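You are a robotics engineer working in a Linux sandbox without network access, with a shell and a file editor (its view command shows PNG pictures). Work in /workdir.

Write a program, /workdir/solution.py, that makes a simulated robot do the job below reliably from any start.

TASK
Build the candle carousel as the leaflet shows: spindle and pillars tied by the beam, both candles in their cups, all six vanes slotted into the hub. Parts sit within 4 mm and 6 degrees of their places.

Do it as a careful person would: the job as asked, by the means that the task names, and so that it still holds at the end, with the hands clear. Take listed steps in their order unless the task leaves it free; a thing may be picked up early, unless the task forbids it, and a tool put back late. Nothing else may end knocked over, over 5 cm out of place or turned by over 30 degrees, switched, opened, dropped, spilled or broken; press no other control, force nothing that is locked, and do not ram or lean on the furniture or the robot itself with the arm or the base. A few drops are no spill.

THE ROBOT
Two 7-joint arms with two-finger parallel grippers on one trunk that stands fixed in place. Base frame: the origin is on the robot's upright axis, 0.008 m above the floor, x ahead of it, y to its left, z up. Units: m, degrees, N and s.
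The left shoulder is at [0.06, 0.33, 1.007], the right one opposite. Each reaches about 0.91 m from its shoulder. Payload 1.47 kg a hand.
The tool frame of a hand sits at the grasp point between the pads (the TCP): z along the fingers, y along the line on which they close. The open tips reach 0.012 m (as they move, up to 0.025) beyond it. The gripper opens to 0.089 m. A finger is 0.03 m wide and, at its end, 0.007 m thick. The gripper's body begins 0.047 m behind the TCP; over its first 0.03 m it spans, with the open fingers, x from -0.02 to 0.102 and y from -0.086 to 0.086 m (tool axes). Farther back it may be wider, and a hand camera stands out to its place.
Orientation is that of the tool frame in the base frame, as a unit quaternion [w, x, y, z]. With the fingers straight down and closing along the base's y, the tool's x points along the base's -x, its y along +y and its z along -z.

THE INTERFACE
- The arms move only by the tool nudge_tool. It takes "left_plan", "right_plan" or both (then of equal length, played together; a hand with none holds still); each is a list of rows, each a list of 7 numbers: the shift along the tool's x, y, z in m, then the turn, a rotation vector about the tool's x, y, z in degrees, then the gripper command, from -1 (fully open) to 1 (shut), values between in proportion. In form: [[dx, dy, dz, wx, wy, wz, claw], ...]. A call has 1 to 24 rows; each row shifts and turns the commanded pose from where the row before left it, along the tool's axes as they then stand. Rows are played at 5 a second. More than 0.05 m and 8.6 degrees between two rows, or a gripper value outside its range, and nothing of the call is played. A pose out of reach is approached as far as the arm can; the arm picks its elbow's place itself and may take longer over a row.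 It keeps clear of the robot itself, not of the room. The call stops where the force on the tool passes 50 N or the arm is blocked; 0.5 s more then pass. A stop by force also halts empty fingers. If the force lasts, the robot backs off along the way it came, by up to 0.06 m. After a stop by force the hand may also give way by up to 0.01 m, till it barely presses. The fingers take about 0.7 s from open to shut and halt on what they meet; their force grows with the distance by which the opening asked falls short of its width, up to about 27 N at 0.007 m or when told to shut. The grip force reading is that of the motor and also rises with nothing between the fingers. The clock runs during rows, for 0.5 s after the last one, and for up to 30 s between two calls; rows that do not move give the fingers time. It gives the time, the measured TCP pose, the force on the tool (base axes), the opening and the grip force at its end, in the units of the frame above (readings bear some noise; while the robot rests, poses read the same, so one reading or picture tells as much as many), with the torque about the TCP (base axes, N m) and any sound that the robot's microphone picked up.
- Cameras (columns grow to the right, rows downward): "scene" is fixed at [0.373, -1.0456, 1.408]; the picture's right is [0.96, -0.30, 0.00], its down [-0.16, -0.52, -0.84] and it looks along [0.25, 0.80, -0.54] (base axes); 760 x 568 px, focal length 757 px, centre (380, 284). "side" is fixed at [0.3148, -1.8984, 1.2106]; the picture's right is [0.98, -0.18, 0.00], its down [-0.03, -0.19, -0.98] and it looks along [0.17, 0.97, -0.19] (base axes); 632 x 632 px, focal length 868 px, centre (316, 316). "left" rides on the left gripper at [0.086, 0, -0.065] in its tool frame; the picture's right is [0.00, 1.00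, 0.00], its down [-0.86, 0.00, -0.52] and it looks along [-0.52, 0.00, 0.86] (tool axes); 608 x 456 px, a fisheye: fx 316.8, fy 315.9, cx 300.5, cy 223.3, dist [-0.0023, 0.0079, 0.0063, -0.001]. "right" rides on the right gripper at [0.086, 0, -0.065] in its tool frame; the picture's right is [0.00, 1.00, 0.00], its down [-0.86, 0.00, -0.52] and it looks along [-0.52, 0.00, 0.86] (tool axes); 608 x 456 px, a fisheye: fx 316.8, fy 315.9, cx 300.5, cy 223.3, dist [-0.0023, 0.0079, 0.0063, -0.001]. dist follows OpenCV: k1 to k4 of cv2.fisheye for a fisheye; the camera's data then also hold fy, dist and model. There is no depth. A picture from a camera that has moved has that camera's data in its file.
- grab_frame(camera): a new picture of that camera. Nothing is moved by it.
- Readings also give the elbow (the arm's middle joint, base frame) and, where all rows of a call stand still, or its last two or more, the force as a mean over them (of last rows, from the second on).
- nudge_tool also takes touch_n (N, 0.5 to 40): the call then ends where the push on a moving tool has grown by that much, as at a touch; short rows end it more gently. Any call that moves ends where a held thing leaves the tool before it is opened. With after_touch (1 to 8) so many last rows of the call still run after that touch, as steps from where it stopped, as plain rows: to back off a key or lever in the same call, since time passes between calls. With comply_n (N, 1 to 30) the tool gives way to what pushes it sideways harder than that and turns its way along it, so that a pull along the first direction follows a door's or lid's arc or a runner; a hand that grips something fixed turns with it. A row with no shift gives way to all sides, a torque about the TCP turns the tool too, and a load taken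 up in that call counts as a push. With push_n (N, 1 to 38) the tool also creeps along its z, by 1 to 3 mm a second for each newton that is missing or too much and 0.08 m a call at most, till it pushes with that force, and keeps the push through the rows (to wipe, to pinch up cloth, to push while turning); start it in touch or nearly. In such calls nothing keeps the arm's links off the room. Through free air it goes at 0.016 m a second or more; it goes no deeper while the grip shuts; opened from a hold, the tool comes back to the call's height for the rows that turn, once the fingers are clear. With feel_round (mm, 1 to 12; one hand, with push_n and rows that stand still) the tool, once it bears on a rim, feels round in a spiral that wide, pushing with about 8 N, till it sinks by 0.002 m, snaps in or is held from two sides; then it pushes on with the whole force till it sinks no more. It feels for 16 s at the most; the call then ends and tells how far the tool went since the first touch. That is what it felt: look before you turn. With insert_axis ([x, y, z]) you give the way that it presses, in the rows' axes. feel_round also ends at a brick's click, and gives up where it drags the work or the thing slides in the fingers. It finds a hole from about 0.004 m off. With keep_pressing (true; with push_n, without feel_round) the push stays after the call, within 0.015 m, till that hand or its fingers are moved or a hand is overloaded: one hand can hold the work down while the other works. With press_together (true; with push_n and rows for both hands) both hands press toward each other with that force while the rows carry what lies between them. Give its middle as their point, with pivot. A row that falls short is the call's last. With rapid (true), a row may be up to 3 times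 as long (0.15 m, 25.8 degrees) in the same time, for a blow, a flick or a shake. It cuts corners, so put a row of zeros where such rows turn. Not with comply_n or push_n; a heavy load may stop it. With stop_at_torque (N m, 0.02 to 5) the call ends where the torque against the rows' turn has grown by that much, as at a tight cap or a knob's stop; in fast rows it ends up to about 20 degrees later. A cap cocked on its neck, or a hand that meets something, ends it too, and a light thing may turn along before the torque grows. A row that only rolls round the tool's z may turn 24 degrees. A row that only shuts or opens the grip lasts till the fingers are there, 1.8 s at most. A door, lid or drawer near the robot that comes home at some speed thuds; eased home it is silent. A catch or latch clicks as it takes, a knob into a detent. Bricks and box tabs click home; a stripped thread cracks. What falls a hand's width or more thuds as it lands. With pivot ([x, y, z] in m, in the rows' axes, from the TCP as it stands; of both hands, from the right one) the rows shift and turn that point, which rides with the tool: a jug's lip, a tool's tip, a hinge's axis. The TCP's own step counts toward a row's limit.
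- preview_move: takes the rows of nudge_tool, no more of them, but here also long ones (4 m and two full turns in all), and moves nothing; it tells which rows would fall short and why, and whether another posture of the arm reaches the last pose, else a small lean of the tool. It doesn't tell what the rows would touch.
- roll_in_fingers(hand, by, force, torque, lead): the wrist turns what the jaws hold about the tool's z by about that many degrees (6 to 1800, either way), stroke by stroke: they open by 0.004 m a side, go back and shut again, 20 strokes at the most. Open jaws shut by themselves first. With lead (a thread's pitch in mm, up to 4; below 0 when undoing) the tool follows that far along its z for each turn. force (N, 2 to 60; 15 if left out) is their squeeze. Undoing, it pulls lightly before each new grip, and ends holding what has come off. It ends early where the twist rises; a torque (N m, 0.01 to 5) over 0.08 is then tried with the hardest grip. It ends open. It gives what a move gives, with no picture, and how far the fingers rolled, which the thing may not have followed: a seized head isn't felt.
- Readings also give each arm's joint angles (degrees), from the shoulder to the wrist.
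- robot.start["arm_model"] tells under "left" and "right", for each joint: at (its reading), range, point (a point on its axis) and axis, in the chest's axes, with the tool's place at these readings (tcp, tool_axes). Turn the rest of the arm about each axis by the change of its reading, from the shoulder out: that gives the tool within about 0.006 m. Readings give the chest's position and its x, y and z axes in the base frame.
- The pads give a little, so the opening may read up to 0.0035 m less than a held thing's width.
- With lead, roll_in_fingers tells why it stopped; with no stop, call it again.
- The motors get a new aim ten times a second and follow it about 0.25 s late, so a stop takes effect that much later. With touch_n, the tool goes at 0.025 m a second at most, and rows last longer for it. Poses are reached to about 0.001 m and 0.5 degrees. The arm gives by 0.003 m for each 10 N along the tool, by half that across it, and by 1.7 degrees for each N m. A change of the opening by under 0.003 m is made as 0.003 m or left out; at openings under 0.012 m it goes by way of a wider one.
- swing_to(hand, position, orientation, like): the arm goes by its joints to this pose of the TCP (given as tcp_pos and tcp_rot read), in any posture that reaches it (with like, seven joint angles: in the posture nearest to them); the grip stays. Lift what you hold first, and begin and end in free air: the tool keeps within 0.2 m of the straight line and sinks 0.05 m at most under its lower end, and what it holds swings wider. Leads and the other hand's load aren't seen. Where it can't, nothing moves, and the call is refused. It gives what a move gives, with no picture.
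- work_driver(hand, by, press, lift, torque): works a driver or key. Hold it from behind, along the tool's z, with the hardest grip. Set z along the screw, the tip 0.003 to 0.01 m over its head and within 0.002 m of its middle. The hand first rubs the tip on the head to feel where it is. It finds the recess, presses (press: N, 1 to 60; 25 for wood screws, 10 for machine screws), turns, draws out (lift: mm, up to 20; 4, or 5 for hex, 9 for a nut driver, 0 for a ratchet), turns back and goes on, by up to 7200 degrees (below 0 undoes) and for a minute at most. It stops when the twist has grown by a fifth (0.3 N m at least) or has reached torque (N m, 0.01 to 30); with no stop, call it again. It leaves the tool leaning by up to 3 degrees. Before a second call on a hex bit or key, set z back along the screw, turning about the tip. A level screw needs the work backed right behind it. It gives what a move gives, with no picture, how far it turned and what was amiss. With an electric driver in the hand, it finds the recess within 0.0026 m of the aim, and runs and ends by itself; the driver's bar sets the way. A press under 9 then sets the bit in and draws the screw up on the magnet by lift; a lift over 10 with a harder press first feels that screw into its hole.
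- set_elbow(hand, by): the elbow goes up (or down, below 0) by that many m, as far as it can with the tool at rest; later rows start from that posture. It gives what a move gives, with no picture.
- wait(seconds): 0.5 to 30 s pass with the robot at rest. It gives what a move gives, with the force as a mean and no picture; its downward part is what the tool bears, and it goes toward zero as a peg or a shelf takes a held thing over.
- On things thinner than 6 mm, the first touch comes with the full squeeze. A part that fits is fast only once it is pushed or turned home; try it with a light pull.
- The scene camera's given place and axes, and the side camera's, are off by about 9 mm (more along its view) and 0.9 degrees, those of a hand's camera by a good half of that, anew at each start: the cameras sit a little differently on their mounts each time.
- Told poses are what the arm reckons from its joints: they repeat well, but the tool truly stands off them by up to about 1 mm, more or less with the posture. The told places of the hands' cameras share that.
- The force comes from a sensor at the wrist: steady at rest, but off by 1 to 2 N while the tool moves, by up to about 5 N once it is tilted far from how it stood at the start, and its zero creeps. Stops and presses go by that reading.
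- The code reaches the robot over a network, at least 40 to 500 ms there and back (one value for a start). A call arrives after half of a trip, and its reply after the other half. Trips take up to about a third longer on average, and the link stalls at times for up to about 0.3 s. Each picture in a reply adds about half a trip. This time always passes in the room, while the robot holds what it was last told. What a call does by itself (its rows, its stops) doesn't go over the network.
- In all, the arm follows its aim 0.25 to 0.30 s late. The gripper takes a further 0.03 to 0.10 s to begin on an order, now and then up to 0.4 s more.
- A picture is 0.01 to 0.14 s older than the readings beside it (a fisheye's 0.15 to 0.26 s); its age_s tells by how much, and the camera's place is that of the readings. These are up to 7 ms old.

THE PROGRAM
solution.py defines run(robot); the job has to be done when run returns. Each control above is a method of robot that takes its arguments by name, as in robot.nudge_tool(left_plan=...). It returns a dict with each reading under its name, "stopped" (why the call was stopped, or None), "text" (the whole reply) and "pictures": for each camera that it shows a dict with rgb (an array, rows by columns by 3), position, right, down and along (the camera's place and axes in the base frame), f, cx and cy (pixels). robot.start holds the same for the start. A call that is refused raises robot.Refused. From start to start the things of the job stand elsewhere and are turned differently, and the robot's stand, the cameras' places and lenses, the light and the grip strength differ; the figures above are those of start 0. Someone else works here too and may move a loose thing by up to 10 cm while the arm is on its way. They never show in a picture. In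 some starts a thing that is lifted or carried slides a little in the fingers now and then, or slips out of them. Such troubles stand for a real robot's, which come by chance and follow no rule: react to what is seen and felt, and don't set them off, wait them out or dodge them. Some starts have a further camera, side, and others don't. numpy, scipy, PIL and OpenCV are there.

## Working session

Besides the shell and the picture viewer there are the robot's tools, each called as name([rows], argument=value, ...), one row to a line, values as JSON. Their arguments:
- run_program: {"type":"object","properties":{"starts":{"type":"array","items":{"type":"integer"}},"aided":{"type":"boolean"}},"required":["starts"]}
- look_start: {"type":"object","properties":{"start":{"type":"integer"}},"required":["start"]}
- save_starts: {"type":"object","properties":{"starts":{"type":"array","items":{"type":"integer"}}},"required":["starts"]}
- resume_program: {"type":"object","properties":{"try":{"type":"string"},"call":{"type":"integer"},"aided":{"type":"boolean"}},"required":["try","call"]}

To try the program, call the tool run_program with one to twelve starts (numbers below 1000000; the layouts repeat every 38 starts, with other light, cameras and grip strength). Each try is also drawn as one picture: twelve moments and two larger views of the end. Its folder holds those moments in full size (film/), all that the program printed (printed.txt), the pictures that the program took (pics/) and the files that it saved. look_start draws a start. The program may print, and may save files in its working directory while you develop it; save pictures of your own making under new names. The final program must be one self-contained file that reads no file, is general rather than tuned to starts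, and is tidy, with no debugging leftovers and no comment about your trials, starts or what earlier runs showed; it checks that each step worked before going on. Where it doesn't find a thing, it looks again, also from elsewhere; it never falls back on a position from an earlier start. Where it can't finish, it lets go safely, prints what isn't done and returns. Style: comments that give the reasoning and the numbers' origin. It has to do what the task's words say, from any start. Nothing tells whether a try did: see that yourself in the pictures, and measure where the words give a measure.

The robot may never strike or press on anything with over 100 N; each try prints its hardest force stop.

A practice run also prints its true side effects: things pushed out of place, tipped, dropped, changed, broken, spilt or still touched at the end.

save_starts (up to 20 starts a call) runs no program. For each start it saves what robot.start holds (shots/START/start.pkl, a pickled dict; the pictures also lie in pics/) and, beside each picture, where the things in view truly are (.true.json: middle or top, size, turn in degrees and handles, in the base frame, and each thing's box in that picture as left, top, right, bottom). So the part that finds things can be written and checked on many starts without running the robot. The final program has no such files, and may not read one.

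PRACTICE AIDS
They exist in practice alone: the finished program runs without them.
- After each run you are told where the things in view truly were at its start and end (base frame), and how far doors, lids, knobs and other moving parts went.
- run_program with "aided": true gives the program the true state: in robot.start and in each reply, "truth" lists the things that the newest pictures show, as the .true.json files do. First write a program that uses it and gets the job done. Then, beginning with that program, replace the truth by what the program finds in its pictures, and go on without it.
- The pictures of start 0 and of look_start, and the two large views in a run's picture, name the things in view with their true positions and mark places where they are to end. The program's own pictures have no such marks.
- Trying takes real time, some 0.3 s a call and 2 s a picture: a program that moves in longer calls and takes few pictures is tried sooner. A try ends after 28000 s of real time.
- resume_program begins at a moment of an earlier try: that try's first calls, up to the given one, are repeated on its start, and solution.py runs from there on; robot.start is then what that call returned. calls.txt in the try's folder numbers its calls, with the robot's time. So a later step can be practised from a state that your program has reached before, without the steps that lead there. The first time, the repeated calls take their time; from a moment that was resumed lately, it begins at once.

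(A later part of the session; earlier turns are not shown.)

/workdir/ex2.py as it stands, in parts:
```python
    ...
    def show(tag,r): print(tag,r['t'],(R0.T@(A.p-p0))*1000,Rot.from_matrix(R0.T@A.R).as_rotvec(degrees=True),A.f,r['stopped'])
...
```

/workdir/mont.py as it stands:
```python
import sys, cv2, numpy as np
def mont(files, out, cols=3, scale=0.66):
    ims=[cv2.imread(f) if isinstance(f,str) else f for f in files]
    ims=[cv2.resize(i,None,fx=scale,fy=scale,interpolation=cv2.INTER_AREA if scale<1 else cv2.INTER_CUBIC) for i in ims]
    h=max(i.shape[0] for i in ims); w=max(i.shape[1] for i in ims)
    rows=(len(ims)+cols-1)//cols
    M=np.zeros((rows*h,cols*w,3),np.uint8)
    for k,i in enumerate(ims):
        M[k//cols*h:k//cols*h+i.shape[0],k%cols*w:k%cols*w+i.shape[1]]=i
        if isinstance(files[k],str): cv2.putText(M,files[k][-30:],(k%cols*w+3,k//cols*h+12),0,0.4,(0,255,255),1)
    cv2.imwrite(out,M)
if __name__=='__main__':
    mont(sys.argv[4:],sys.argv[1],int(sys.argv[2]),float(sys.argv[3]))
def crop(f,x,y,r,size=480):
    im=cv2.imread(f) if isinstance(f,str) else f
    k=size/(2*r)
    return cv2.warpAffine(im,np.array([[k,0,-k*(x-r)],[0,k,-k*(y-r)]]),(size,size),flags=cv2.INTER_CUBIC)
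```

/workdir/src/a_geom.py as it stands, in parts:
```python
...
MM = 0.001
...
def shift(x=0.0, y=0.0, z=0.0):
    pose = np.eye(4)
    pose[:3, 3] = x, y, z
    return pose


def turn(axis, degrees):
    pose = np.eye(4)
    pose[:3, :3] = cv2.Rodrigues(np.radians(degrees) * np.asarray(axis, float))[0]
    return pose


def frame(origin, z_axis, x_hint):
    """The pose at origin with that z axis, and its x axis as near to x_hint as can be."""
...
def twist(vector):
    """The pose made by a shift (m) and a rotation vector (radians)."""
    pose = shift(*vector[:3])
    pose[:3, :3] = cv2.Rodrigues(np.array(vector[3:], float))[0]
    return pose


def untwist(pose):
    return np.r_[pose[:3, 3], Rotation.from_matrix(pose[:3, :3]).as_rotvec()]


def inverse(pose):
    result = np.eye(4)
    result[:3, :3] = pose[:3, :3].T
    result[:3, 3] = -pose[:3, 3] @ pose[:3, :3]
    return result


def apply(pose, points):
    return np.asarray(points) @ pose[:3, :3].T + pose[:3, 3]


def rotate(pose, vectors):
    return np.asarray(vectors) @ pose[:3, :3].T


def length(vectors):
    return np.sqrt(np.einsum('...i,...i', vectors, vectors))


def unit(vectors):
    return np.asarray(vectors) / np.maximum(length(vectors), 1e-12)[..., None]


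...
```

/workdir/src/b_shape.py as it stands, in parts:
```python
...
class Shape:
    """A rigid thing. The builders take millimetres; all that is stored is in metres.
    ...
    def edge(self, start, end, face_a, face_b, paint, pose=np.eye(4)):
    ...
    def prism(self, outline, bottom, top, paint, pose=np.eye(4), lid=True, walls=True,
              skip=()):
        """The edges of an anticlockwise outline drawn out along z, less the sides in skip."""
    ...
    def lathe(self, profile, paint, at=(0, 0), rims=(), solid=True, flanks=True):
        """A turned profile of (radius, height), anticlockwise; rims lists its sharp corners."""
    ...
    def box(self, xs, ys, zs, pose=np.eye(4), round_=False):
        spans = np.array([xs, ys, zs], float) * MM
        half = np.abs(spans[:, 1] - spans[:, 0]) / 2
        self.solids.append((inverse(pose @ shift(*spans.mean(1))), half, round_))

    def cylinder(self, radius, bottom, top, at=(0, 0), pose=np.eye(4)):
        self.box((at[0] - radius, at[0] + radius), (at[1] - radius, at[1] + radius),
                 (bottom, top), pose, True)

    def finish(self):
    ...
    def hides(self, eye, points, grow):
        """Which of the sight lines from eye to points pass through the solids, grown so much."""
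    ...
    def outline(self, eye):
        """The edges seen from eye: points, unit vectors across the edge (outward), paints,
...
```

View /workdir/v/a.png

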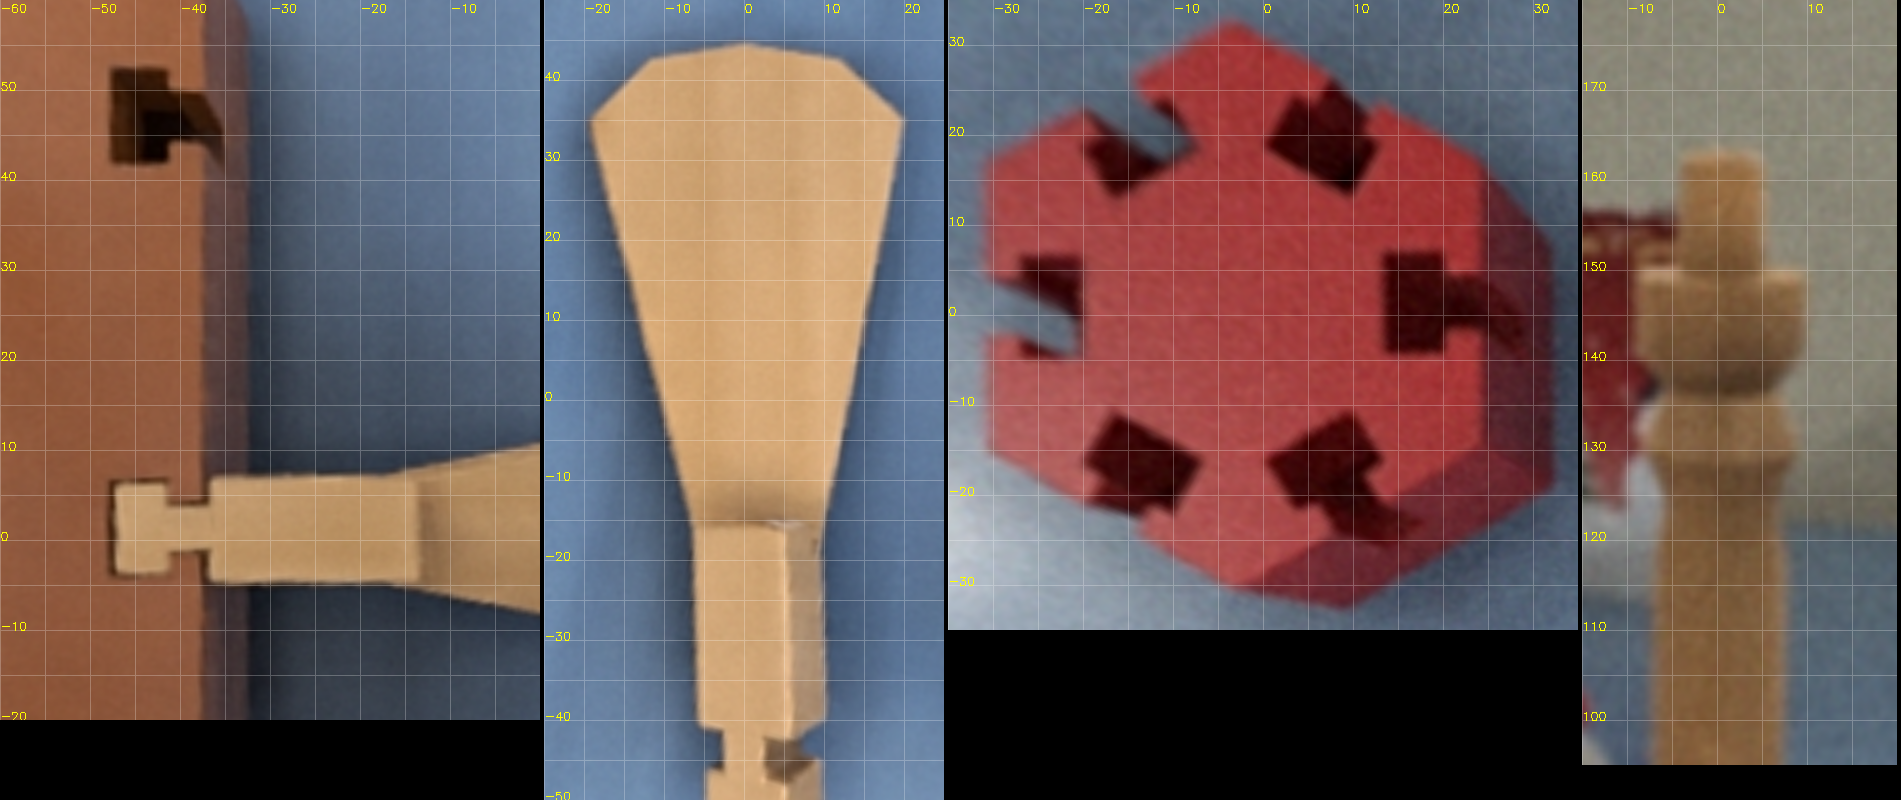

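```bash
cd /workdir && cat > src/d_vision.py <<'E'


# ======================================================================================
# Seeing: fitting shapes to the edges in the hand cameras' pictures
# ======================================================================================

class Placed:
    """A pose that a fit may adjust."""

    def __init__(self, pose):
        self.pose = pose


class Thing(Placed):
    """A shape with a pose: in the base frame, or in the tool frame of the arm that holds it."""

    def __init__(self, shape, pose, holder=None):
        super().__init__(pose)
        self.shape, self.holder = shape, holder


def doubt(mm, degrees, axes=np.eye(4)):
    """The covariance of a pose, from its spreads along and about the given axes of its frame."""
    spreads = np.r_[np.broadcast_to(mm, 3) * MM, np.radians(np.broadcast_to(degrees, 3))]
    basis = np.kron(np.eye(2), axes[:3, :3])
    return basis @ np.diag(spreads ** 2) @ basis.T


class View:
    """A picture from a hand camera, with how both hands stood when it was taken."""

    def __init__(self, picture, arm, stances, hands, tint):
        self.picture, self.arm, self.stances, self.hands = picture, arm, stances, hands
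        self.rgb = picture['rgb'].astype(np.float32)
        self.tint = tint
        self._paints = None

    @property
    def camera(self):
        return self.stances[self.arm].pose @ self.arm.mount.pose

    @property
    def paints(self):
        if self._paints is None:
            self._paints = paint_maps(self.rgb, self.tint)
        return self._paints

    def place(self, thing):
        return self.stances[thing.holder].pose @ thing.pose if thing.holder else thing.pose

    def pixels(self, points):
        """Where points of the base frame show."""
        return project(self.picture, apply(inverse(self.camera), points))

    def shows(self, points, things=(), grow=1.0 * MM):
        """Which points lie in the picture, with neither a hand nor one of things before them."""
        shown = in_picture(self.picture, self.pixels(points))
        placed = [(thing.shape, self.place(thing)) for thing in (*self.hands, *things)]
        return shown & ~hidden(self.camera[:3, 3], points, placed, grow)


def project(lens, points):
    """OpenCV's fisheye model, from the camera's frame to pixels."""
    off_axis = np.hypot(points[..., 0], points[..., 1]) + 1e-12
    angle = np.arctan2(off_axis, points[..., 2])
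    bent = np.minimum(angle, 1.6) ** 2
    scale = angle * np.polyval([*lens['dist'][::-1], 1], bent) / off_axis
    return points[..., :2] * scale[..., None] * [lens['f'], lens['fy']] + [lens['cx'], lens['cy']]


def in_picture(lens, pixels, border=4):
    """Inside the frame, and inside the lens's circle, which cuts the corners off at 1.08 f."""
    rows, columns = lens['rgb'].shape[:2]
    inside = (pixels > border) & (pixels < [columns - 1 - border, rows - 1 - border])
    return inside.all(-1) & (length(pixels - [lens['cx'], lens['cy']]) < 1.08 * lens['f'] - border)


def hidden(eye, points, placed, grow):
    """Which points are hidden from eye by any of the (shape, pose) pairs."""
    result = np.zeros(len(points), bool)
    rays = points - eye
    for shape, pose in placed:
        middle = apply(pose, shape.middle) - eye
        share = np.clip(rays @ middle / (rays ** 2).sum(1), 0, 1)
        near = ~result & (length(share[:, None] * rays - middle) < shape.radius + 2 * grow)
        if near.any():
            back = inverse(pose)
            result[near] = shape.hides(apply(back, eye), apply(back, points[near]), grow)
    return result


def sample(image, pixels, how=cv2.INTER_LINEAR):
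    """The image's values at a two-dimensional array of pixels."""
    return cv2.remap(image, pixels.astype(np.float32), None, how, borderMode=cv2.BORDER_REPLICATE)


class Trace:
    """What one view shows across each visible edge point of one thing, reach pixels each way."""

    STEP = 0.5    # pixels between the samples across an edge
    SIDE = 4      # samples from an edge to where its two sides show their own colours

    def __init__(self, view, thing, others, reach):
        self.view, self.thing = view, thing
        pose = view.place(thing)
        points, across, paints, free = thing.shape.outline(apply(inverse(pose), view.camera[:3, 3]))
        world = apply(pose, points)
        covers = [(other.shape, view.place(other)) for other in (*view.hands, *others)
                  if other is not thing]
        shown = in_picture(view.picture, view.pixels(world))
        shown[shown] = ~hidden(view.camera[:3, 3], world[shown], covers, 0.8 * MM)
        self.points, self.paints, self.free = points[shown], paints[shown], free[shown]
        self.count = len(self.points)
        if self.count:
            to_camera = inverse(view.camera) @ pose
            self.across = rotate(to_camera, across[shown])
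            self.read(unit(apply(to_camera, self.points)), reach)

    def read(self, sights, reach):
        view, side = self.view, self.SIDE
        half = int(reach / self.STEP) + 1
        self.offsets = np.arange(-half, half + 1) * self.STEP
        steps = np.arange(-half - side, half + side + 1) * self.STEP / view.picture['f']
        lines = sights[:, None] + steps[:, None] * self.across[:, None]
        # Three lines side by side average the grain out without blurring the edge.
        along = 0.8 * np.cross(sights, self.across)[:, None] / view.picture['f']
        pixels = [project(view.picture, lines + k * along) for k in (-1, 0, 1)]
        colours = sum(sample(view.rgb, p, cv2.INTER_CUBIC) for p in pixels) / 3
        self.slope = length(colours[:, side + 1:1 - side] - colours[:, side - 1:-side - 1])
        painted = np.zeros(lines.shape[:2])
        for paint in set(self.paints):
            painted[self.paints == paint] = sample(view.paints[paint], pixels[1][self.paints == paint])
        self.inside, outside = painted[:, :-2 * side], painted[:, 2 * side:]
        # An edge counts by its contrast, up to a limit, and more with the right paint within.
        contrast = self.slope / (self.slope + 3 + 0.05 * colours[:, side:-side].mean(2))
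        ends = np.where(self.free[:, None], np.maximum(self.inside - outside, 0), 0)
        self.strength = contrast * (0.25 + 0.5 * self.inside + 0.5 * ends)

    def drift(self):
        """How far, in pixels across the edges, the points have gone since they were traced."""
        to_camera = inverse(self.view.camera) @ self.view.place(self.thing)
        return self.view.picture['f'] * (unit(apply(to_camera, self.points)) * self.across).sum(1)

    def nearest_edges(self, drift):
        """For each point the best edge near its drift: where it is, and how clear."""
        before, here, after = self.slope[:, :-2], self.slope[:, 1:-1], self.slope[:, 2:]
        peak = (here >= before) & (here > after)
        bend = np.minimum(before - 2 * here + after, -1e-6)
        places = self.offsets[1:-1] + self.STEP * np.clip(0.5 * (before - after) / bend, -1, 1)
        clear = peak * self.strength[:, 1:-1]
        best = (clear / (1 + ((places - drift[:, None]) / 2) ** 2)).argmax(1)
        rows = np.arange(self.count)
        return places[rows, best], clear[rows, best]

    def gradient(self, loose):
        """Pixels of drift for each point, per step of each loose pose in its own frame."""
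        view, thing = self.view, self.thing
        world = apply(view.place(thing), self.points)
        pull = rotate(view.camera, self.across)
        pull *= view.picture['f'] / length(world - view.camera[:3, 3])[:, None]
        own = view.stances[view.arm]
        links = [(thing, view.place(thing), 1), (view.arm.mount, view.camera, -1), (own, own.pose, -1)]
        if thing.holder:
            links.append((view.stances[thing.holder], view.stances[thing.holder].pose, 1))
        result = np.zeros((self.count, 6 * len(loose)))
        for placed, pose, sign in links:
            if placed in loose:
                back, at = inverse(pose), 6 * loose.index(placed)
                local = rotate(back, pull)
                result[:, at:at + 6] += sign * np.c_[local, np.cross(apply(back, world), local)]
        return result


def trace_all(views, things, others, reach):
    traces = [Trace(view, thing, others, reach) for view in views for thing in things]
    return [trace for trace in traces if trace.count]


def hunt(views, things, placed, covariance, others=(), reach=14):
    """Bring things onto their edges from afar, by moving one pose within its doubt.

    Many poses are tried on the edges read once; the best tenth breeds the next round, while
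    the edges are blurred less and less.
    """
    traces = trace_all(views, things, others, reach)
    if not traces:
        return
    gradient = np.vstack([trace.gradient([placed]) for trace in traces]).astype(np.float32)
    strength = np.vstack([trace.strength for trace in traces]).astype(np.float32)
    strength = np.pad(strength - strength.mean(1, keepdims=True), ((0, 0), (1, 1)))
    starts = np.arange(len(strength)) * strength.shape[1]
    root = np.linalg.cholesky(covariance)
    random = np.random.default_rng(0)
    tried = random.normal(size=(1500, 6))
    for blur in (2.0, 1.5, 1.0, 0.7, 0.5):
        blurred = cv2.GaussianBlur(strength, (0, 1), blur / Trace.STEP).ravel()
        columns = (tried @ root.T).astype(np.float32) @ gradient.T / Trace.STEP
        columns = np.clip(columns + strength.shape[1] / 2, 0, strength.shape[1] - 1).astype(int)
        scores = blurred[starts + columns].mean(1) - 0.0005 * (tried ** 2).sum(1)
        best = tried[np.argsort(-scores)[:40]]
        scatter = 0.6 * np.linalg.cholesky(np.cov(best.T) + 1e-4 * np.eye(6))
        parents = best[(random.random(500) ** 2 * len(best)).astype(int)]
        tried = np.vstack([best, parents + random.normal(size=parents.shape) @ scatter.T])
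    placed.pose = placed.pose @ twist(root @ best[0])


def settle(pairs, doubts, others=(), reaches=(3, 2)):
    """Least squares on the nearest edges of each (view, thing), moving the poses in doubts."""
    loose = list(doubts)
    priors = [inverse(placed.pose) for placed in loose]
    firmness = np.zeros((6 * len(loose),) * 2)
    for i, placed in enumerate(loose):
        firmness[6 * i:6 * i + 6, 6 * i:6 * i + 6] = np.linalg.inv(doubts[placed])
    normal = firmness
    for reach in reaches:
        traces = [Trace(view, thing, others, reach) for view, thing in pairs]
        for tolerance in reach * np.array([0.5, 0.3, 0.2, 0.2]):
            normal = firmness.copy()
            push = -firmness @ np.concatenate([untwist(p @ n.pose) for p, n in zip(priors, loose)])
            for trace in (trace for trace in traces if trace.count):
                drift = trace.drift()
                places, clear = trace.nearest_edges(drift)
                # A clear edge is good to about a third of a pixel; stray ones fade out.
                weights = (clear / 0.3) ** 2 / (1 + ((places - drift) / tolerance) ** 2 / 2) ** 2
                gradient = trace.gradient(loose)
                normal += gradient.T @ (gradient * weights[:, None])
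                push += gradient.T @ (weights * (places - drift))
            for placed, step in zip(loose, np.linalg.solve(normal, push).reshape(-1, 6)):
                placed.pose = placed.pose @ twist(step)
    covariance = np.linalg.inv(normal)
    return {placed: covariance[6 * i:6 * i + 6, 6 * i:6 * i + 6] for i, placed in enumerate(loose)}


def agreement(views, thing, others=()):
    """The share of a thing's visible outline that the pictures bear out, and its point count."""
    borne, count = 0.0, 0
    for trace in trace_all(views, [thing], others, 2):
        places, clear = trace.nearest_edges(np.zeros(trace.count))
        painted = trace.inside[:, len(trace.offsets) // 2] > 0.2
        borne += (trace.free & painted & (np.abs(places) < 1) & (clear > 0.2)).sum()
        count += trace.free.sum()
    return borne / (count + 3), count
E
cat > models0.py <<'E'
ANY, RED, WOOD, BROWN, BRASS, WHITE, GREEN, BLACK, BLUE = range(9)
def ramp(v,a,b): return np.clip((v-a)/(b-a),0,1)
def paint_maps(rgb,tint):
    l=np.log(cv2.GaussianBlur(rgb,(0,0),0.7)+6); a=l[...,0]-l[...,1]-tint[0]; b=l[...,2]-l[...,1]-tint[1]; v=rgb.max(2)
    m=[np.full(a.shape,.7),ramp(a,.3,.6)*ramp(b+.2*a,-.15,0),ramp(b,-.1,-.22)*ramp(a,.05,.12)*ramp(a+.6*b,.2,.1),ramp(a,.1,.25)*ramp(b,.05,-.1),ramp(b,-.3,-.6)*ramp(a+.6*b,.1,-.1),ramp(np.hypot(a,b),.2,.1)*ramp(v,60,100),ramp(a,-.1,-.25)*ramp(b,0,-.15),ramp(v,90,60),ramp(b-a,.1,.25)]
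    return np.array(m,np.float32)
D=dict(b_r0=97,b_z0=9,b_r1=94,b_z1=18,s_d=70,s_r=12,s_z=31,s_h=5,c_d=70,c_r=10.5,c_z=35,c_h=7.5,c_sr=17,c_sz=21,m_r=9,m_z=38,m_h=4,
 h_a=26,h_z=22,h_x0=16.2,h_x1=22.3,h_w=5,h_n=2.5,h_d=12,h_hole=3,
 v_x0=-9.5,v_x1=-4.2,v_x2=.4,v_x3=22,v_w=4.6,v_n=2.1,v_b=5.5,v_z=6,v_bz=6,v_p=35,v_t=1.3,v_y0=7.5,v_x4=74,v_y1=20,v_x5=82,v_y2=12,v_x6=84.5,
 e_l=84,e_w=12,e_z=13,e_d=70,e_h=5,e_m=3.5,
 f_w=16,f_z=61,f_y=0,f_t=6,f_z0=24,f_c=2,f_z1=43,f_t1=11,
 r_x=40,r_y=138,r_z=26,r_p=46,r_x0=9.8,r_x1=3.7,r_w=5,r_n=2.5,
 p_peg=4.5,p_z1=12,p_col=9,p_z2=22,p_r1=6.5,p_r2=7.2,p_r3=6.5,p_z3=144,p_z4=154,p_peg2=4.5,p_z5=166,
 k_r=7,k_z=66,
 d_pin=2.5,d_z0=21,d_z1=26,d_r=44,d_s=6.5,d_z2=140,d_n=2.5,d_z3=200)
def base_shape(d):
    s=Shape('base')
    s.lathe([(0,0),(d.b_r0,0),(d.b_r0,d.b_z0),(d.b_r1,d.b_z0),(d.b_r1,d.b_z1),(0,d.b_z1)],BROWN,rims=(1,4),flanks=False)
    for k in (-1,1):
        s.lathe([(d.s_r,d.b_z1),(d.s_r,d.s_z),(d.s_h,d.s_z),(d.s_h,d.b_z1)],RED,(k*d.s_d,0),rims=(1,2))
        s.lathe([(d.c_sr,d.b_z1),(d.c_sr,d.c_sz),(d.c_r,d.c_sz),(d.c_r,d.c_z),(d.c_h,d.c_z),(d.c_h,d.b_z1)],BRASS,(0,k*d.c_d),rims=(1,3,4))
    s.lathe([(d.m_r,d.b_z1),(d.m_r,d.m_z),(d.m_h,d.m_z),(d.m_h,d.b_z1)],BRASS,rims=(1,))
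    return s.finish()
def hub_shape(d):
    s=Shape('hub'); t=d.h_a*np.tan(np.pi/6)
    side=np.array([(d.h_a,-t),(d.h_a,-d.h_n),(d.h_x1,-d.h_n),(d.h_x1,-d.h_w),(d.h_x0,-d.h_w),(d.h_x0,d.h_w),(d.h_x1,d.h_w),(d.h_x1,d.h_n),(d.h_a,d.h_n)])
    o=np.vstack([side@turn(Z,60*k)[:2,:2].T for k in range(6)])
    s.prism(o,0,d.h_z,RED,walls=False); s.prism(o[::9],0,d.h_z,RED,lid=False)
    s.lathe([(d.h_hole,10),(d.h_hole,0),(10,0)],RED,rims=(1,))
    for k in range(3): s.box((-d.h_a,d.h_a),(-t,t),(0,d.h_z),turn(Z,60*k))
    return s.finish()
def vane_shape(d):
    s=Shape('vane')
    h=[(d.v_x0,-d.v_w),(d.v_x1,-d.v_w),(d.v_x1,-d.v_n),(d.v_x2,-d.v_n)]
    s.prism(h+[(x,-y) for x,y in h[::-1]],-d.v_z,d.v_z,WOOD,skip=(3,))
    h=[(d.v_x2,-d.v_n),(d.v_x2,-d.v_b),(d.v_x3,-d.v_b)]
    s.prism(h+[(x,-y) for x,y in h[::-1]],-d.v_bz,d.v_bz,WOOD,skip=(5,))
    s.box((d.v_x0,d.v_x1),(-d.v_w,d.v_w),(-d.v_z,d.v_z));s.box((d.v_x0,d.v_x3),(-d.v_n,d.v_n),(-d.v_z,d.v_z));s.box((d.v_x2,d.v_x3),(-d.v_b,d.v_b),(-d.v_bz,d.v_bz))
    h=[(d.v_x3,-d.v_y0),(d.v_x4,-d.v_y1),(d.v_x5,-d.v_y2)]; B=turn(X,d.v_p)
    s.prism(h+[(d.v_x6,0)]+[(x,-y) for x,y in h[::-1]],-d.v_t,d.v_t,WOOD,B,skip=(6,))
    for x0,x1,y in ((22,82,7.4),(35,82,10.4),(48,80,13.5),(61,77,16.6)): s.box((x0,x1),(-y,y),(-d.v_t,d.v_t),B)
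    return s.finish()
def beam_shape(d):
    s=Shape('beam')
    s.prism([(-d.e_l,-d.e_w),(d.e_l,-d.e_w),(d.e_l,d.e_w),(-d.e_l,d.e_w)],0,d.e_z,RED); s.box((-d.e_l,d.e_l),(-d.e_w,d.e_w),(0,d.e_z))
    for x,r in ((-d.e_d,d.e_h),(0,d.e_m),(d.e_d,d.e_h)): s.lathe([(11,d.e_z),(r,d.e_z),(r,0),(11,0)],RED,(x,0),rims=(1,2))
    return s.finish()
def rail_shape(d):
    s=Shape('rail'); o=[(-d.r_x,d.r_y),(-d.r_x,-d.r_y),(0,-d.r_y)]
    for k in range(6):
        h=[(0,-d.r_n),(-d.r_x1,-d.r_n),(-d.r_x1,-d.r_w),(-d.r_x0,-d.r_w)]
        o+=[(x,y+(k-2.5)*d.r_p) for x,y in h+[(x,-y) for x,y in h[::-1]]]
    o+=[(0,d.r_y)]
    s.prism(o,0,d.r_z,BROWN,walls=False); s.prism(o[:3]+o[-1:],0,d.r_z,BROWN,lid=False); s.box((-d.r_x,0),(-d.r_y,d.r_y),(0,d.r_z))
    return s.finish()
def pillar_shape(d):
    s=Shape('pillar')
    s.lathe([(0,0),(d.p_peg,0),(d.p_peg,d.p_z1),(d.p_col,d.p_z1),(d.p_col,d.p_z2),(6.5,26),(8.3,30),(6.5,36),(d.p_r1,37),(d.p_r2,83),(d.p_r3,129),(6.5,130),(8.3,136),(6.5,140),(d.p_col,d.p_z3),(d.p_col,d.p_z4),(d.p_peg2,d.p_z4),(d.p_peg2,d.p_z5),(0,d.p_z5)],WOOD,rims=(1,3,15,17))
    return s.finish()
def candle_shape(d):
    s=Shape('candle'); s.lathe([(0,0),(d.k_r,0),(d.k_r,d.k_z),(1,72),(0,72)],RED,rims=(1,2)); return s.finish()
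def spindle_shape(d):
    s=Shape('spindle')
    s.lathe([(0,0),(d.d_pin,0),(d.d_pin,d.d_z0)],ANY,rims=(1,))
    s.lathe([(0,d.d_z0),(d.d_r,d.d_z0),(d.d_r,d.d_z1),(0,d.d_z1)],WHITE,rims=(1,2))
    s.lathe([(d.d_s,d.d_z1),(d.d_s,d.d_z2),(0,d.d_z2)],WOOD,rims=(1,))
    s.lathe([(d.d_n,d.d_z2),(d.d_n,d.d_z3),(0,d.d_z3)],ANY,rims=(1,))
    return s.finish()
def hand_shape(d,gap):
    s=Shape('hand'); y=gap/MM/2; z=59.1-150+np.sqrt(55**2-(y-9)**2)
    for k in (0,180):
        F=turn(Z,k)@shift(0,(y+d.f_y)*MM,z*MM)
        # pad: outline in (x,z), drawn out along y
        P=F@turn(X,90)
        w,c,t=d.f_w,d.f_c,d.f_z
        s.prism([(-w,d.f_z0),(w,d.f_z0),(w,t-c),(w-c,t),(c-w,t),(-w,t-c)],-d.f_t,0,BLACK,P,walls=False,skip=(0,2,4))
        s.edge((w,d.f_t,46),(w,d.f_t,58),X,Y,BLACK,F)
        s.edge((w-c*.3,0,t-c*.3),(w-c*.3,d.f_t,t-c*.3),X,Z,BLACK,F)
        s.edge((w,d.f_t1,28),(w,d.f_t1,40),X,Y,BLACK,F)
        s.box((-w,w),(0,d.f_t),(22,t-c),F); s.box((c-w,w-c),(0,d.f_t),(22,t),F); s.box((-w,w),(2,d.f_t1),(15,d.f_z1),F)
        s.box((-16,16),(3,22),(6,24),F); s.box((-12,12),(12,34),(-8,12),F)
        for (y0,z0,y1,z1,hw) in ((35,-91,y+26,z,7),(20,-76,y+11,z+15,16)):
            L=turn(Z,k)@frame(np.array([0,y0,z0])*MM,np.array([0,y1-y0,z1-z0]),X)
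            s.box((-hw,hw),(-7,7),(0,55),L)
    s.box((-21,21),(-50,50),(-150,-47)); s.box((-30,30),(-48,48),(-150,-90)); s.cylinder(39,-200,-135)
    return s.finish()
E
cat > dev.py <<'E'
import pickle,json,types,time
for f in ('src/a_geom.py','src/b_shape.py','models0.py','src/d_vision.py'): exec(compile(open(f).read(),f,'exec'))
from mont import mont,crop
np.set_printoptions(precision=2,suppress=True,linewidth=200)
def qpose(p,q):
    T=shift(*p); T[:3,:3]=Rotation.from_quat([*q[1:],q[0]]).as_matrix(); return T
def told(p): return frame(p['position'],np.array(p['along']),np.array(p['right']))
def loadpic(f):
    p=json.load(open(f+'.json')); p['rgb']=cv2.imread(f+'.png')[...,::-1].copy(); return p
def mmdeg(T): return untwist(T)*[1e3,1e3,1e3,57.3,57.3,57.3]
class FArm:
    def __init__(s,start,h):
        st=pickle.load(open(f'shots/{start}/start.pkl','rb')); s.name=h
        s.told=inverse(qpose(st[h+'_tcp_pos'],st[h+'_tcp_rot']))@told(st['pictures'][h]); s.mount=Placed(s.told.copy())
def NS(**k): return types.SimpleNamespace(**{**D,**k})
def mkview(p,arm,gap):
    h=Thing(hand_shape(NS(),gap),np.eye(4),arm); h.make=lambda d,gap=gap:hand_shape(d,gap)
    v=View(p,arm,{arm:Placed(told(p)@inverse(arm.told))},[h],(0,0)); v.told=v.stances[arm].pose.copy(); return v
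def mk(make,pose):
    t=Thing(make(NS()),pose); t.make=make; return t
def draw(view,things,k=3,box=None,others=(),size=None):
    tr=trace_all([view],things,others,2)
    px=[view.pixels(apply(view.place(t.thing),t.points)) for t in tr]
    if box is None:
        a=np.vstack(px) if px else np.array([[0,0],[608,456]]); c=(a.min(0)+a.max(0))/2; r=(a.max(0)-a.min(0)).max()/2+12; box=(c[0],c[1],r)
    x,y,r=box; size=size or 600; k=size/2/r
    im=crop(view.picture['rgb'][...,::-1].copy(),x,y,r,size)
    for t,p in zip(tr,px):
        pl,cl=t.nearest_edges(np.zeros(t.count))
        for q,e,c in zip(p,pl,cl):
            cv2.circle(im,tuple(int(v) for v in np.round((q-[x-r,y-r])*k*16)),20,(0,255,0) if abs(e)<.5 and c>.2 else (0,255,255) if abs(e)<1 and c>.1 else (255,0,255),-1,cv2.LINE_AA,4)
    return im
def shapefit(pairs,doubts,names,others=lambda v:(),its=4,reach=2,priors={}):
    loose=list(doubts); pri=[inverse(priors.get(n,n.pose)) for n in loose]; N=6*len(loose); M=len(names)
    F=np.zeros((N+M,N+M))
    for i,n in enumerate(loose): F[6*i:6*i+6,6*i:6*i+6]=np.linalg.inv(doubts[n])
    F[N:,N:]=np.eye(M)/1.5**2
    from scipy.spatial import cKDTree
    for it in range(its):
        H=F.copy(); g=-F@np.r_[np.concatenate([untwist(p@n.pose) for p,n in zip(pri,loose)]),np.zeros(M)]; cache={}; R={}
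        for v,t in pairs:
            tr=Trace(v,t,others(v),reach)
            if not tr.count: continue
            J=np.c_[tr.gradient(loose),np.zeros((tr.count,M))]; G=tr.gradient([t])[:,:3]
            eye=apply(inverse(v.place(t)),v.camera[:3,3])
            for j,n in enumerate(names):
                if n[0] not in KEY[t.shape.name]: continue
                if (t.make,n) not in cache: cache[t.make,n]=t.make(NS(**{n:D[n]+.002}))
                P=cache[t.make,n].outline(eye)[0]; dd,ii=cKDTree(P).query(tr.points)
                J[:,N+j]=((P[ii]-tr.points)*G).sum(1)/.002*(dd<1e-5)
            pl,cl=tr.nearest_edges(np.zeros(tr.count)); tol=reach*(.5 if it<its/2 else .25)
            w=(cl/.3)**2/(1+(pl/tol)**2/2)**2
            H+=J.T@(J*w[:,None]); g+=J.T@(w*pl); R.setdefault(t.shape.name,[]).append(pl[cl>.3])
        x=np.linalg.solve(H,g)
        for n,s in zip(loose,x[:N].reshape(-1,6)): n.pose=n.pose@twist(s)
        for n,s in zip(names,x[N:]): D[n]+=s
        cache={}
        for v,t in pairs:
            if t.make not in cache: cache[t.make]=t.make(NS())
            t.shape=cache[t.make]
    sd=np.sqrt(np.diag(np.linalg.inv(H)))[N:]
    print({k:round(float(np.median(abs(np.concatenate(r)))),3) for k,r in R.items()})
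    print(' '.join(f'{n}={D[n]:.2f}({s:.2f})' for n,s in zip(names,sd)))
KEY=dict(base='bscm',hub='h',vane='v',beam='e',hand='f',rail='r',pillar='p',candle='k',spindle='d')
E
cat > t2.py <<'E'
from dev import *
S={}
pairs=[];doubts={};pri={}
for s,bp in ((3,shift(.565,.042,.732)@turn(Z,-83)),(11,shift(.581,-.04,.740)@turn(Z,-81))):
    log=pickle.load(open(f'runs/006_start{s}/log.pkl','rb'))
    arms={h:FArm(s,h) for h in ('left','right')}
    V=[mkview(l['pic'],arms[l['hand']],l['rep'][l['hand']+'_finger_gap']) for l in log]
    base=mk(base_shape,bp); S[s]=(log,arms,V,base,bp)
    for a in arms.values():
        vs=[v for v in V[:9] if v.arm is a]; t=time.time()
        hunt(vs,[base],a.mount,doubt(3,.5),reach=20); t1=time.time()
        settle([(v,base) for v in vs],{a.mount:doubt(3,.5),base:doubt(1,(.01,.01,1))},reaches=(4,3,2))
        print(s,a.name,mmdeg(inverse(a.told)@a.mount.pose),a.mount.pose[:3,3]*1e3,agreement(vs,base),t1-t,time.time()-t1)
        doubts[a.mount]=doubt(5,1)
    doubts[base]=doubt(1,(.01,.01,1))
    for v in V[:9]: pairs.append((v,base)); doubts[v.stances[v.arm]]=doubt(.3,.05); pri[v.stances[v.arm]]=v.told
names=[n for n in D if n[0] in 'bscm' and n not in('m_h','b_z0')]
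shapefit(pairs,doubts,names,reach=4,priors=pri);shapefit(pairs,doubts,names,priors=pri)
for s,(log,arms,V,base,bp) in S.items():
    print(mmdeg(inverse(bp)@base.pose))
    for a in arms.values(): print(a.name,a.mount.pose[:3,3]*1e3,a.told[:3,3]*1e3,mmdeg(inverse(a.told)@a.mount.pose))
    print(np.array([mmdeg(inverse(v.told)@v.stances[v.arm].pose) for v in V[:9]]).std(0))
log,arms,V,base,bp=S[3]
mont([draw(V[i],[base]) for i in (3,7,8)]+[draw(V[i],V[i].hands) for i in (0,1,2)],'v/a.png',3,1)
E
python3 t2.py
```

```text
3 left [ 0.86  5.47  4.71  0.36  0.51 -1.52] [ 79.78   1.16 -62.  ] (np.float64(0.6382575757575758), np.int64(1053)) 0.3459649085998535 0.1188502311706543
3 right [ 0.96 -5.12 -0.16 -0.67 -0.31 -1.  ] [ 90.36   0.96 -64.19] (np.float64(0.6449438202247191), np.int64(1332)) 0.2952141761779785 0.12955260276794434
11 left [-5.51 -0.5  -1.87  0.21  0.13 -0.83] [ 88.59  -5.44 -64.64] (np.float64(0.6413857677902621), np.int64(1065)) 0.29421257972717285 0.11771845817565918
11 right [-0.52 -3.25 -1.6  -0.35  0.35 -0.5 ] [ 89.71  -0.72 -66.19] (np.float64(0.6619190404797601), np.int64(1331)) 0.3317885398864746 0.14379000663757324
{'base': 0.435}
b_r0=97.34(0.42) b_r1=95.32(0.40) b_z1=10.96(0.44) s_d=68.45(0.29) s_r=11.82(0.05) s_z=30.04(0.44) s_h=4.65(0.03) c_d=70.92(0.30) c_r=10.20(0.04) c_z=30.67(0.44) c_h=7.57(0.04) c_sr=16.70(0.07) c_sz=19.60(0.44) m_r=8.71(0.04) m_z=34.47(0.44)
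{'base': 0.396}
b_r0=96.88(0.44) b_r1=95.28(1.50) b_z1=8.25(1.50) s_d=68.01(0.30) s_r=11.75(0.05) s_z=28.32(0.47) s_h=4.61(0.03) c_d=70.89(0.31) c_r=10.10(0.05) c_z=28.47(0.47) c_h=7.72(0.04) c_sr=16.57(0.07) c_sz=18.07(0.46) m_r=8.73(0.04) m_z=32.54(0.47)
[ 0.23 -0.09  4.84  0.    0.01  0.58]
left [ 79.42   0.64 -58.59] [ 86.9   0.3 -63.2] [ 0.34  4.03  7.81  0.05  0.52 -0.69]
right [ 86.83   0.97 -61.75] [ 85.9   0.  -66.7] [ 0.96 -3.36  3.75 -0.1  -0.35 -0.67]
[0.09 0.09 0.18 0.03 0.03 0.03]
[ 0.44  0.43  5.17 -0.01 -0.01 -0.22]
left [ 86.96  -5.26 -62.05] [ 87.2    0.07 -63.3 ] [-5.34 -0.44  1.2   0.41  0.03 -0.07]
right [ 85.95  -1.09 -63.19] [ 86.1  -0.2 -66.5] [-0.88 -1.59  2.91  0.22  0.4  -0.11]
[0.16 0.14 0.21 0.02 0.04 0.03]
```

View /workdir/v/a.png

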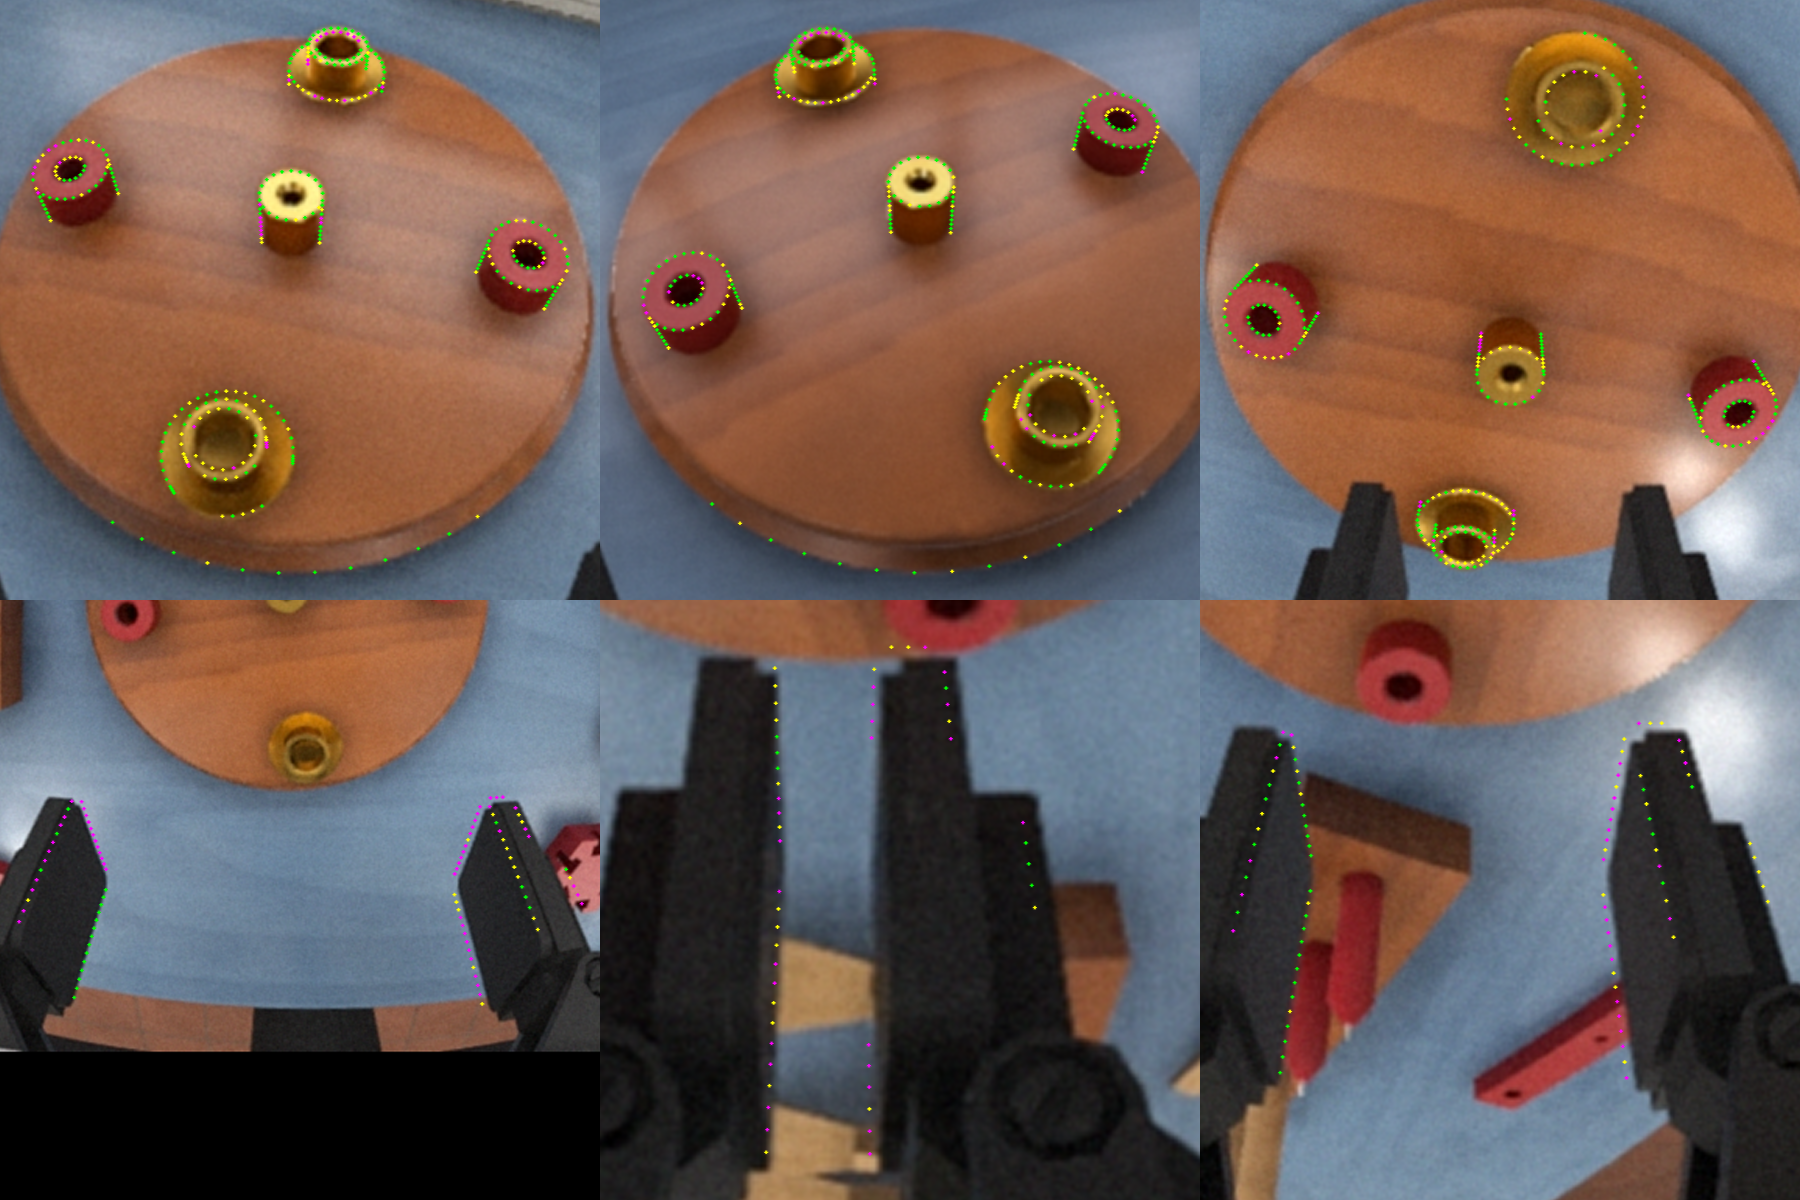

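```bash
cd /workdir && python3 - <<'E'
s=open('models0.py').read()
s=s.replace("b_r0=97,b_z0=9,b_r1=94,b_z1=18,s_d=70,s_r=12,s_z=31,s_h=5,c_d=70,c_r=10.5,c_z=35,c_h=7.5,c_sr=17,c_sz=21","b_r0=97,b_z0=9,b_r1=94,b_z1=16,s_d=68,s_r=11.8,s_z=34,s_h=4.7,c_d=71,c_r=10.2,c_z=34,c_h=7.7,c_sr=16.7,c_sz=23.5")
s=s.replace("f_w=16,f_z=61,f_y=0,f_t=6,f_z0=24,f_c=2,f_z1=43,f_t1=11,","f_w=15,f_z=59.7,f_y=0,f_t=7,f_z0=24,f_c=2,f_z1=43,f_t1=11,f_W=16,f_Z=60.3,f_W1=14,")
a=s.index("        s.edge((w,d.f_t,46)"); b=s.index("        s.box((-16,16),(3,22)")
s=s[:a]+'''        W=d.f_W
        s.edge((W,d.f_t,47),(W,d.f_t,58),X,Y,BLACK,F)
        s.edge((15.3,2,d.f_Z),(15.3,7,d.f_Z),X,Z,BLACK,F)
        s.edge((d.f_W1,d.f_t1,28),(d.f_W1,d.f_t1,40),X,Y,BLACK,F)
        s.edge((14,8,d.f_z1),(14,11,d.f_z1),X,Z,BLACK,F)
        s.box((-w,w),(0,d.f_t),(22,t-c),F); s.box((c-w,w-c),(0,d.f_t),(22,t),F); s.box((-13,13),(2,d.f_t1),(15,d.f_z1),F)
'''+s[b:]
open('models0.py','w').write(s)
s=open('t2.py').read()
s=s.replace("doubts[base]=doubt(1,(.01,.01,1))","doubts[base]=doubt(.4,(.01,.01,1)); pri[base]=bp")
s=s.replace("shapefit(pairs,doubts,names,priors=pri)\n","shapefit(pairs,doubts,names,priors=pri)\npairs+=[(v,v.hands[0]) for v,_ in pairs]; names+='f_w f_z f_y f_t f_z1 f_t1 f_W f_Z f_W1'.split()\nshapefit(pairs,doubts,names,reach=4,priors=pri);shapefit(pairs,doubts,names,its=8,priors=pri)\n")
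open('t2.py','w').write(s)
E
python3 t2.py
```

```text
3 left [ 0.14  4.07  7.84  0.1   0.59 -0.76] [ 79.36   0.44 -58.59] (np.float64(0.844306049822064), np.int64(1121)) 0.376542329788208 0.1261610984802246
3 right [ 1.3  -3.33  3.67 -0.12 -0.5  -0.52] [ 86.86   1.3  -61.84] (np.float64(0.8312056737588652), np.int64(1407)) 0.3347206115722656 0.15472054481506348
11 left [-5.19 -0.39  0.97  0.41  0.06 -0.18] [ 87.03  -5.12 -62.27] (np.float64(0.8445229681978799), np.int64(1129)) 0.30780982971191406 0.12613630294799805
11 right [-0.75 -1.36  2.61  0.28  0.38 -0.35] [ 85.92  -0.95 -63.56] (np.float64(0.8401988636363636), np.int64(1405)) 0.34636569023132324 0.15645647048950195
{'base': 0.397}
b_r0=95.83(0.41) b_r1=95.43(0.40) b_z1=11.07(0.30) s_d=67.61(0.28) s_r=11.68(0.05) s_z=32.14(0.31) s_h=4.60(0.02) c_d=70.56(0.30) c_r=10.01(0.04) c_z=32.06(0.31) c_h=7.66(0.04) c_sr=16.37(0.07) c_sz=22.42(0.30) m_r=8.65(0.04) m_z=36.28(0.31)
{'base': 0.352}
b_r0=95.49(0.41) b_r1=95.62(0.40) b_z1=10.88(0.31) s_d=67.49(0.29) s_r=11.66(0.05) s_z=32.76(0.31) s_h=4.58(0.03) c_d=70.49(0.30) c_r=10.01(0.04) c_z=32.92(0.31) c_h=7.80(0.04) c_sr=16.23(0.07) c_sz=23.58(0.30) m_r=8.67(0.04) m_z=36.98(0.32)
{'base': 0.364, 'hand': 0.141}
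b_r0=96.73(0.14) b_r1=96.71(0.13) b_z1=10.49(0.30) s_d=68.31(0.09) s_r=11.79(0.02) s_z=32.43(0.29) s_h=4.64(0.02) c_d=71.33(0.09) c_r=10.11(0.02) c_z=32.41(0.29) c_h=7.79(0.02) c_sr=16.43(0.02) c_sz=23.13(0.29) m_r=8.74(0.02) m_z=36.67(0.29) f_w=14.59(0.01) f_z=59.09(0.26) f_y=0.10(0.01) f_t=6.75(0.03) f_z1=42.97(0.27) f_t1=11.98(0.06) f_W=16.09(0.05) f_Z=58.65(0.26) f_W1=14.63(0.19)
{'base': 0.325, 'hand': 0.134}
b_r0=96.70(0.15) b_r1=97.13(0.13) b_z1=10.13(0.31) s_d=68.35(0.09) s_r=11.80(0.02) s_z=33.16(0.30) s_h=4.64(0.02) c_d=71.41(0.10) c_r=10.11(0.02) c_z=33.47(0.30) c_h=8.03(0.02) c_sr=16.43(0.02) c_sz=23.94(0.30) m_r=8.77(0.02) m_z=37.49(0.30) f_w=14.57(0.02) f_z=58.60(0.27) f_y=0.10(0.01) f_t=6.75(0.03) f_z1=42.57(0.27) f_t1=12.50(0.07) f_W=16.10(0.06) f_Z=58.17(0.27) f_W1=12.98(0.26)
[ 0.02 -0.01  0.19  0.   -0.    0.37]
left [ 79.23   0.47 -60.15] [ 86.9   0.3 -63.2] [ 0.17  4.99  6.58  0.25  0.46 -0.51]
right [ 86.74   0.71 -62.86] [ 85.9   0.  -66.7] [ 0.71 -2.7   2.86  0.11 -0.4  -0.43]
[0.18 0.14 0.3  0.02 0.04 0.03]
[ 0.37  0.34  0.28  0.01 -0.01 -0.25]
left [ 86.45  -4.4  -63.55] [ 87.2    0.07 -63.3 ] [-4.48  0.78  0.17  0.61 -0.14 -0.08]
right [ 85.84  -1.17 -64.15] [ 86.1  -0.2 -66.5] [-0.96 -0.99  2.14  0.38  0.4  -0.09]
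[0.23 0.19 0.34 0.03 0.06 0.04]
```

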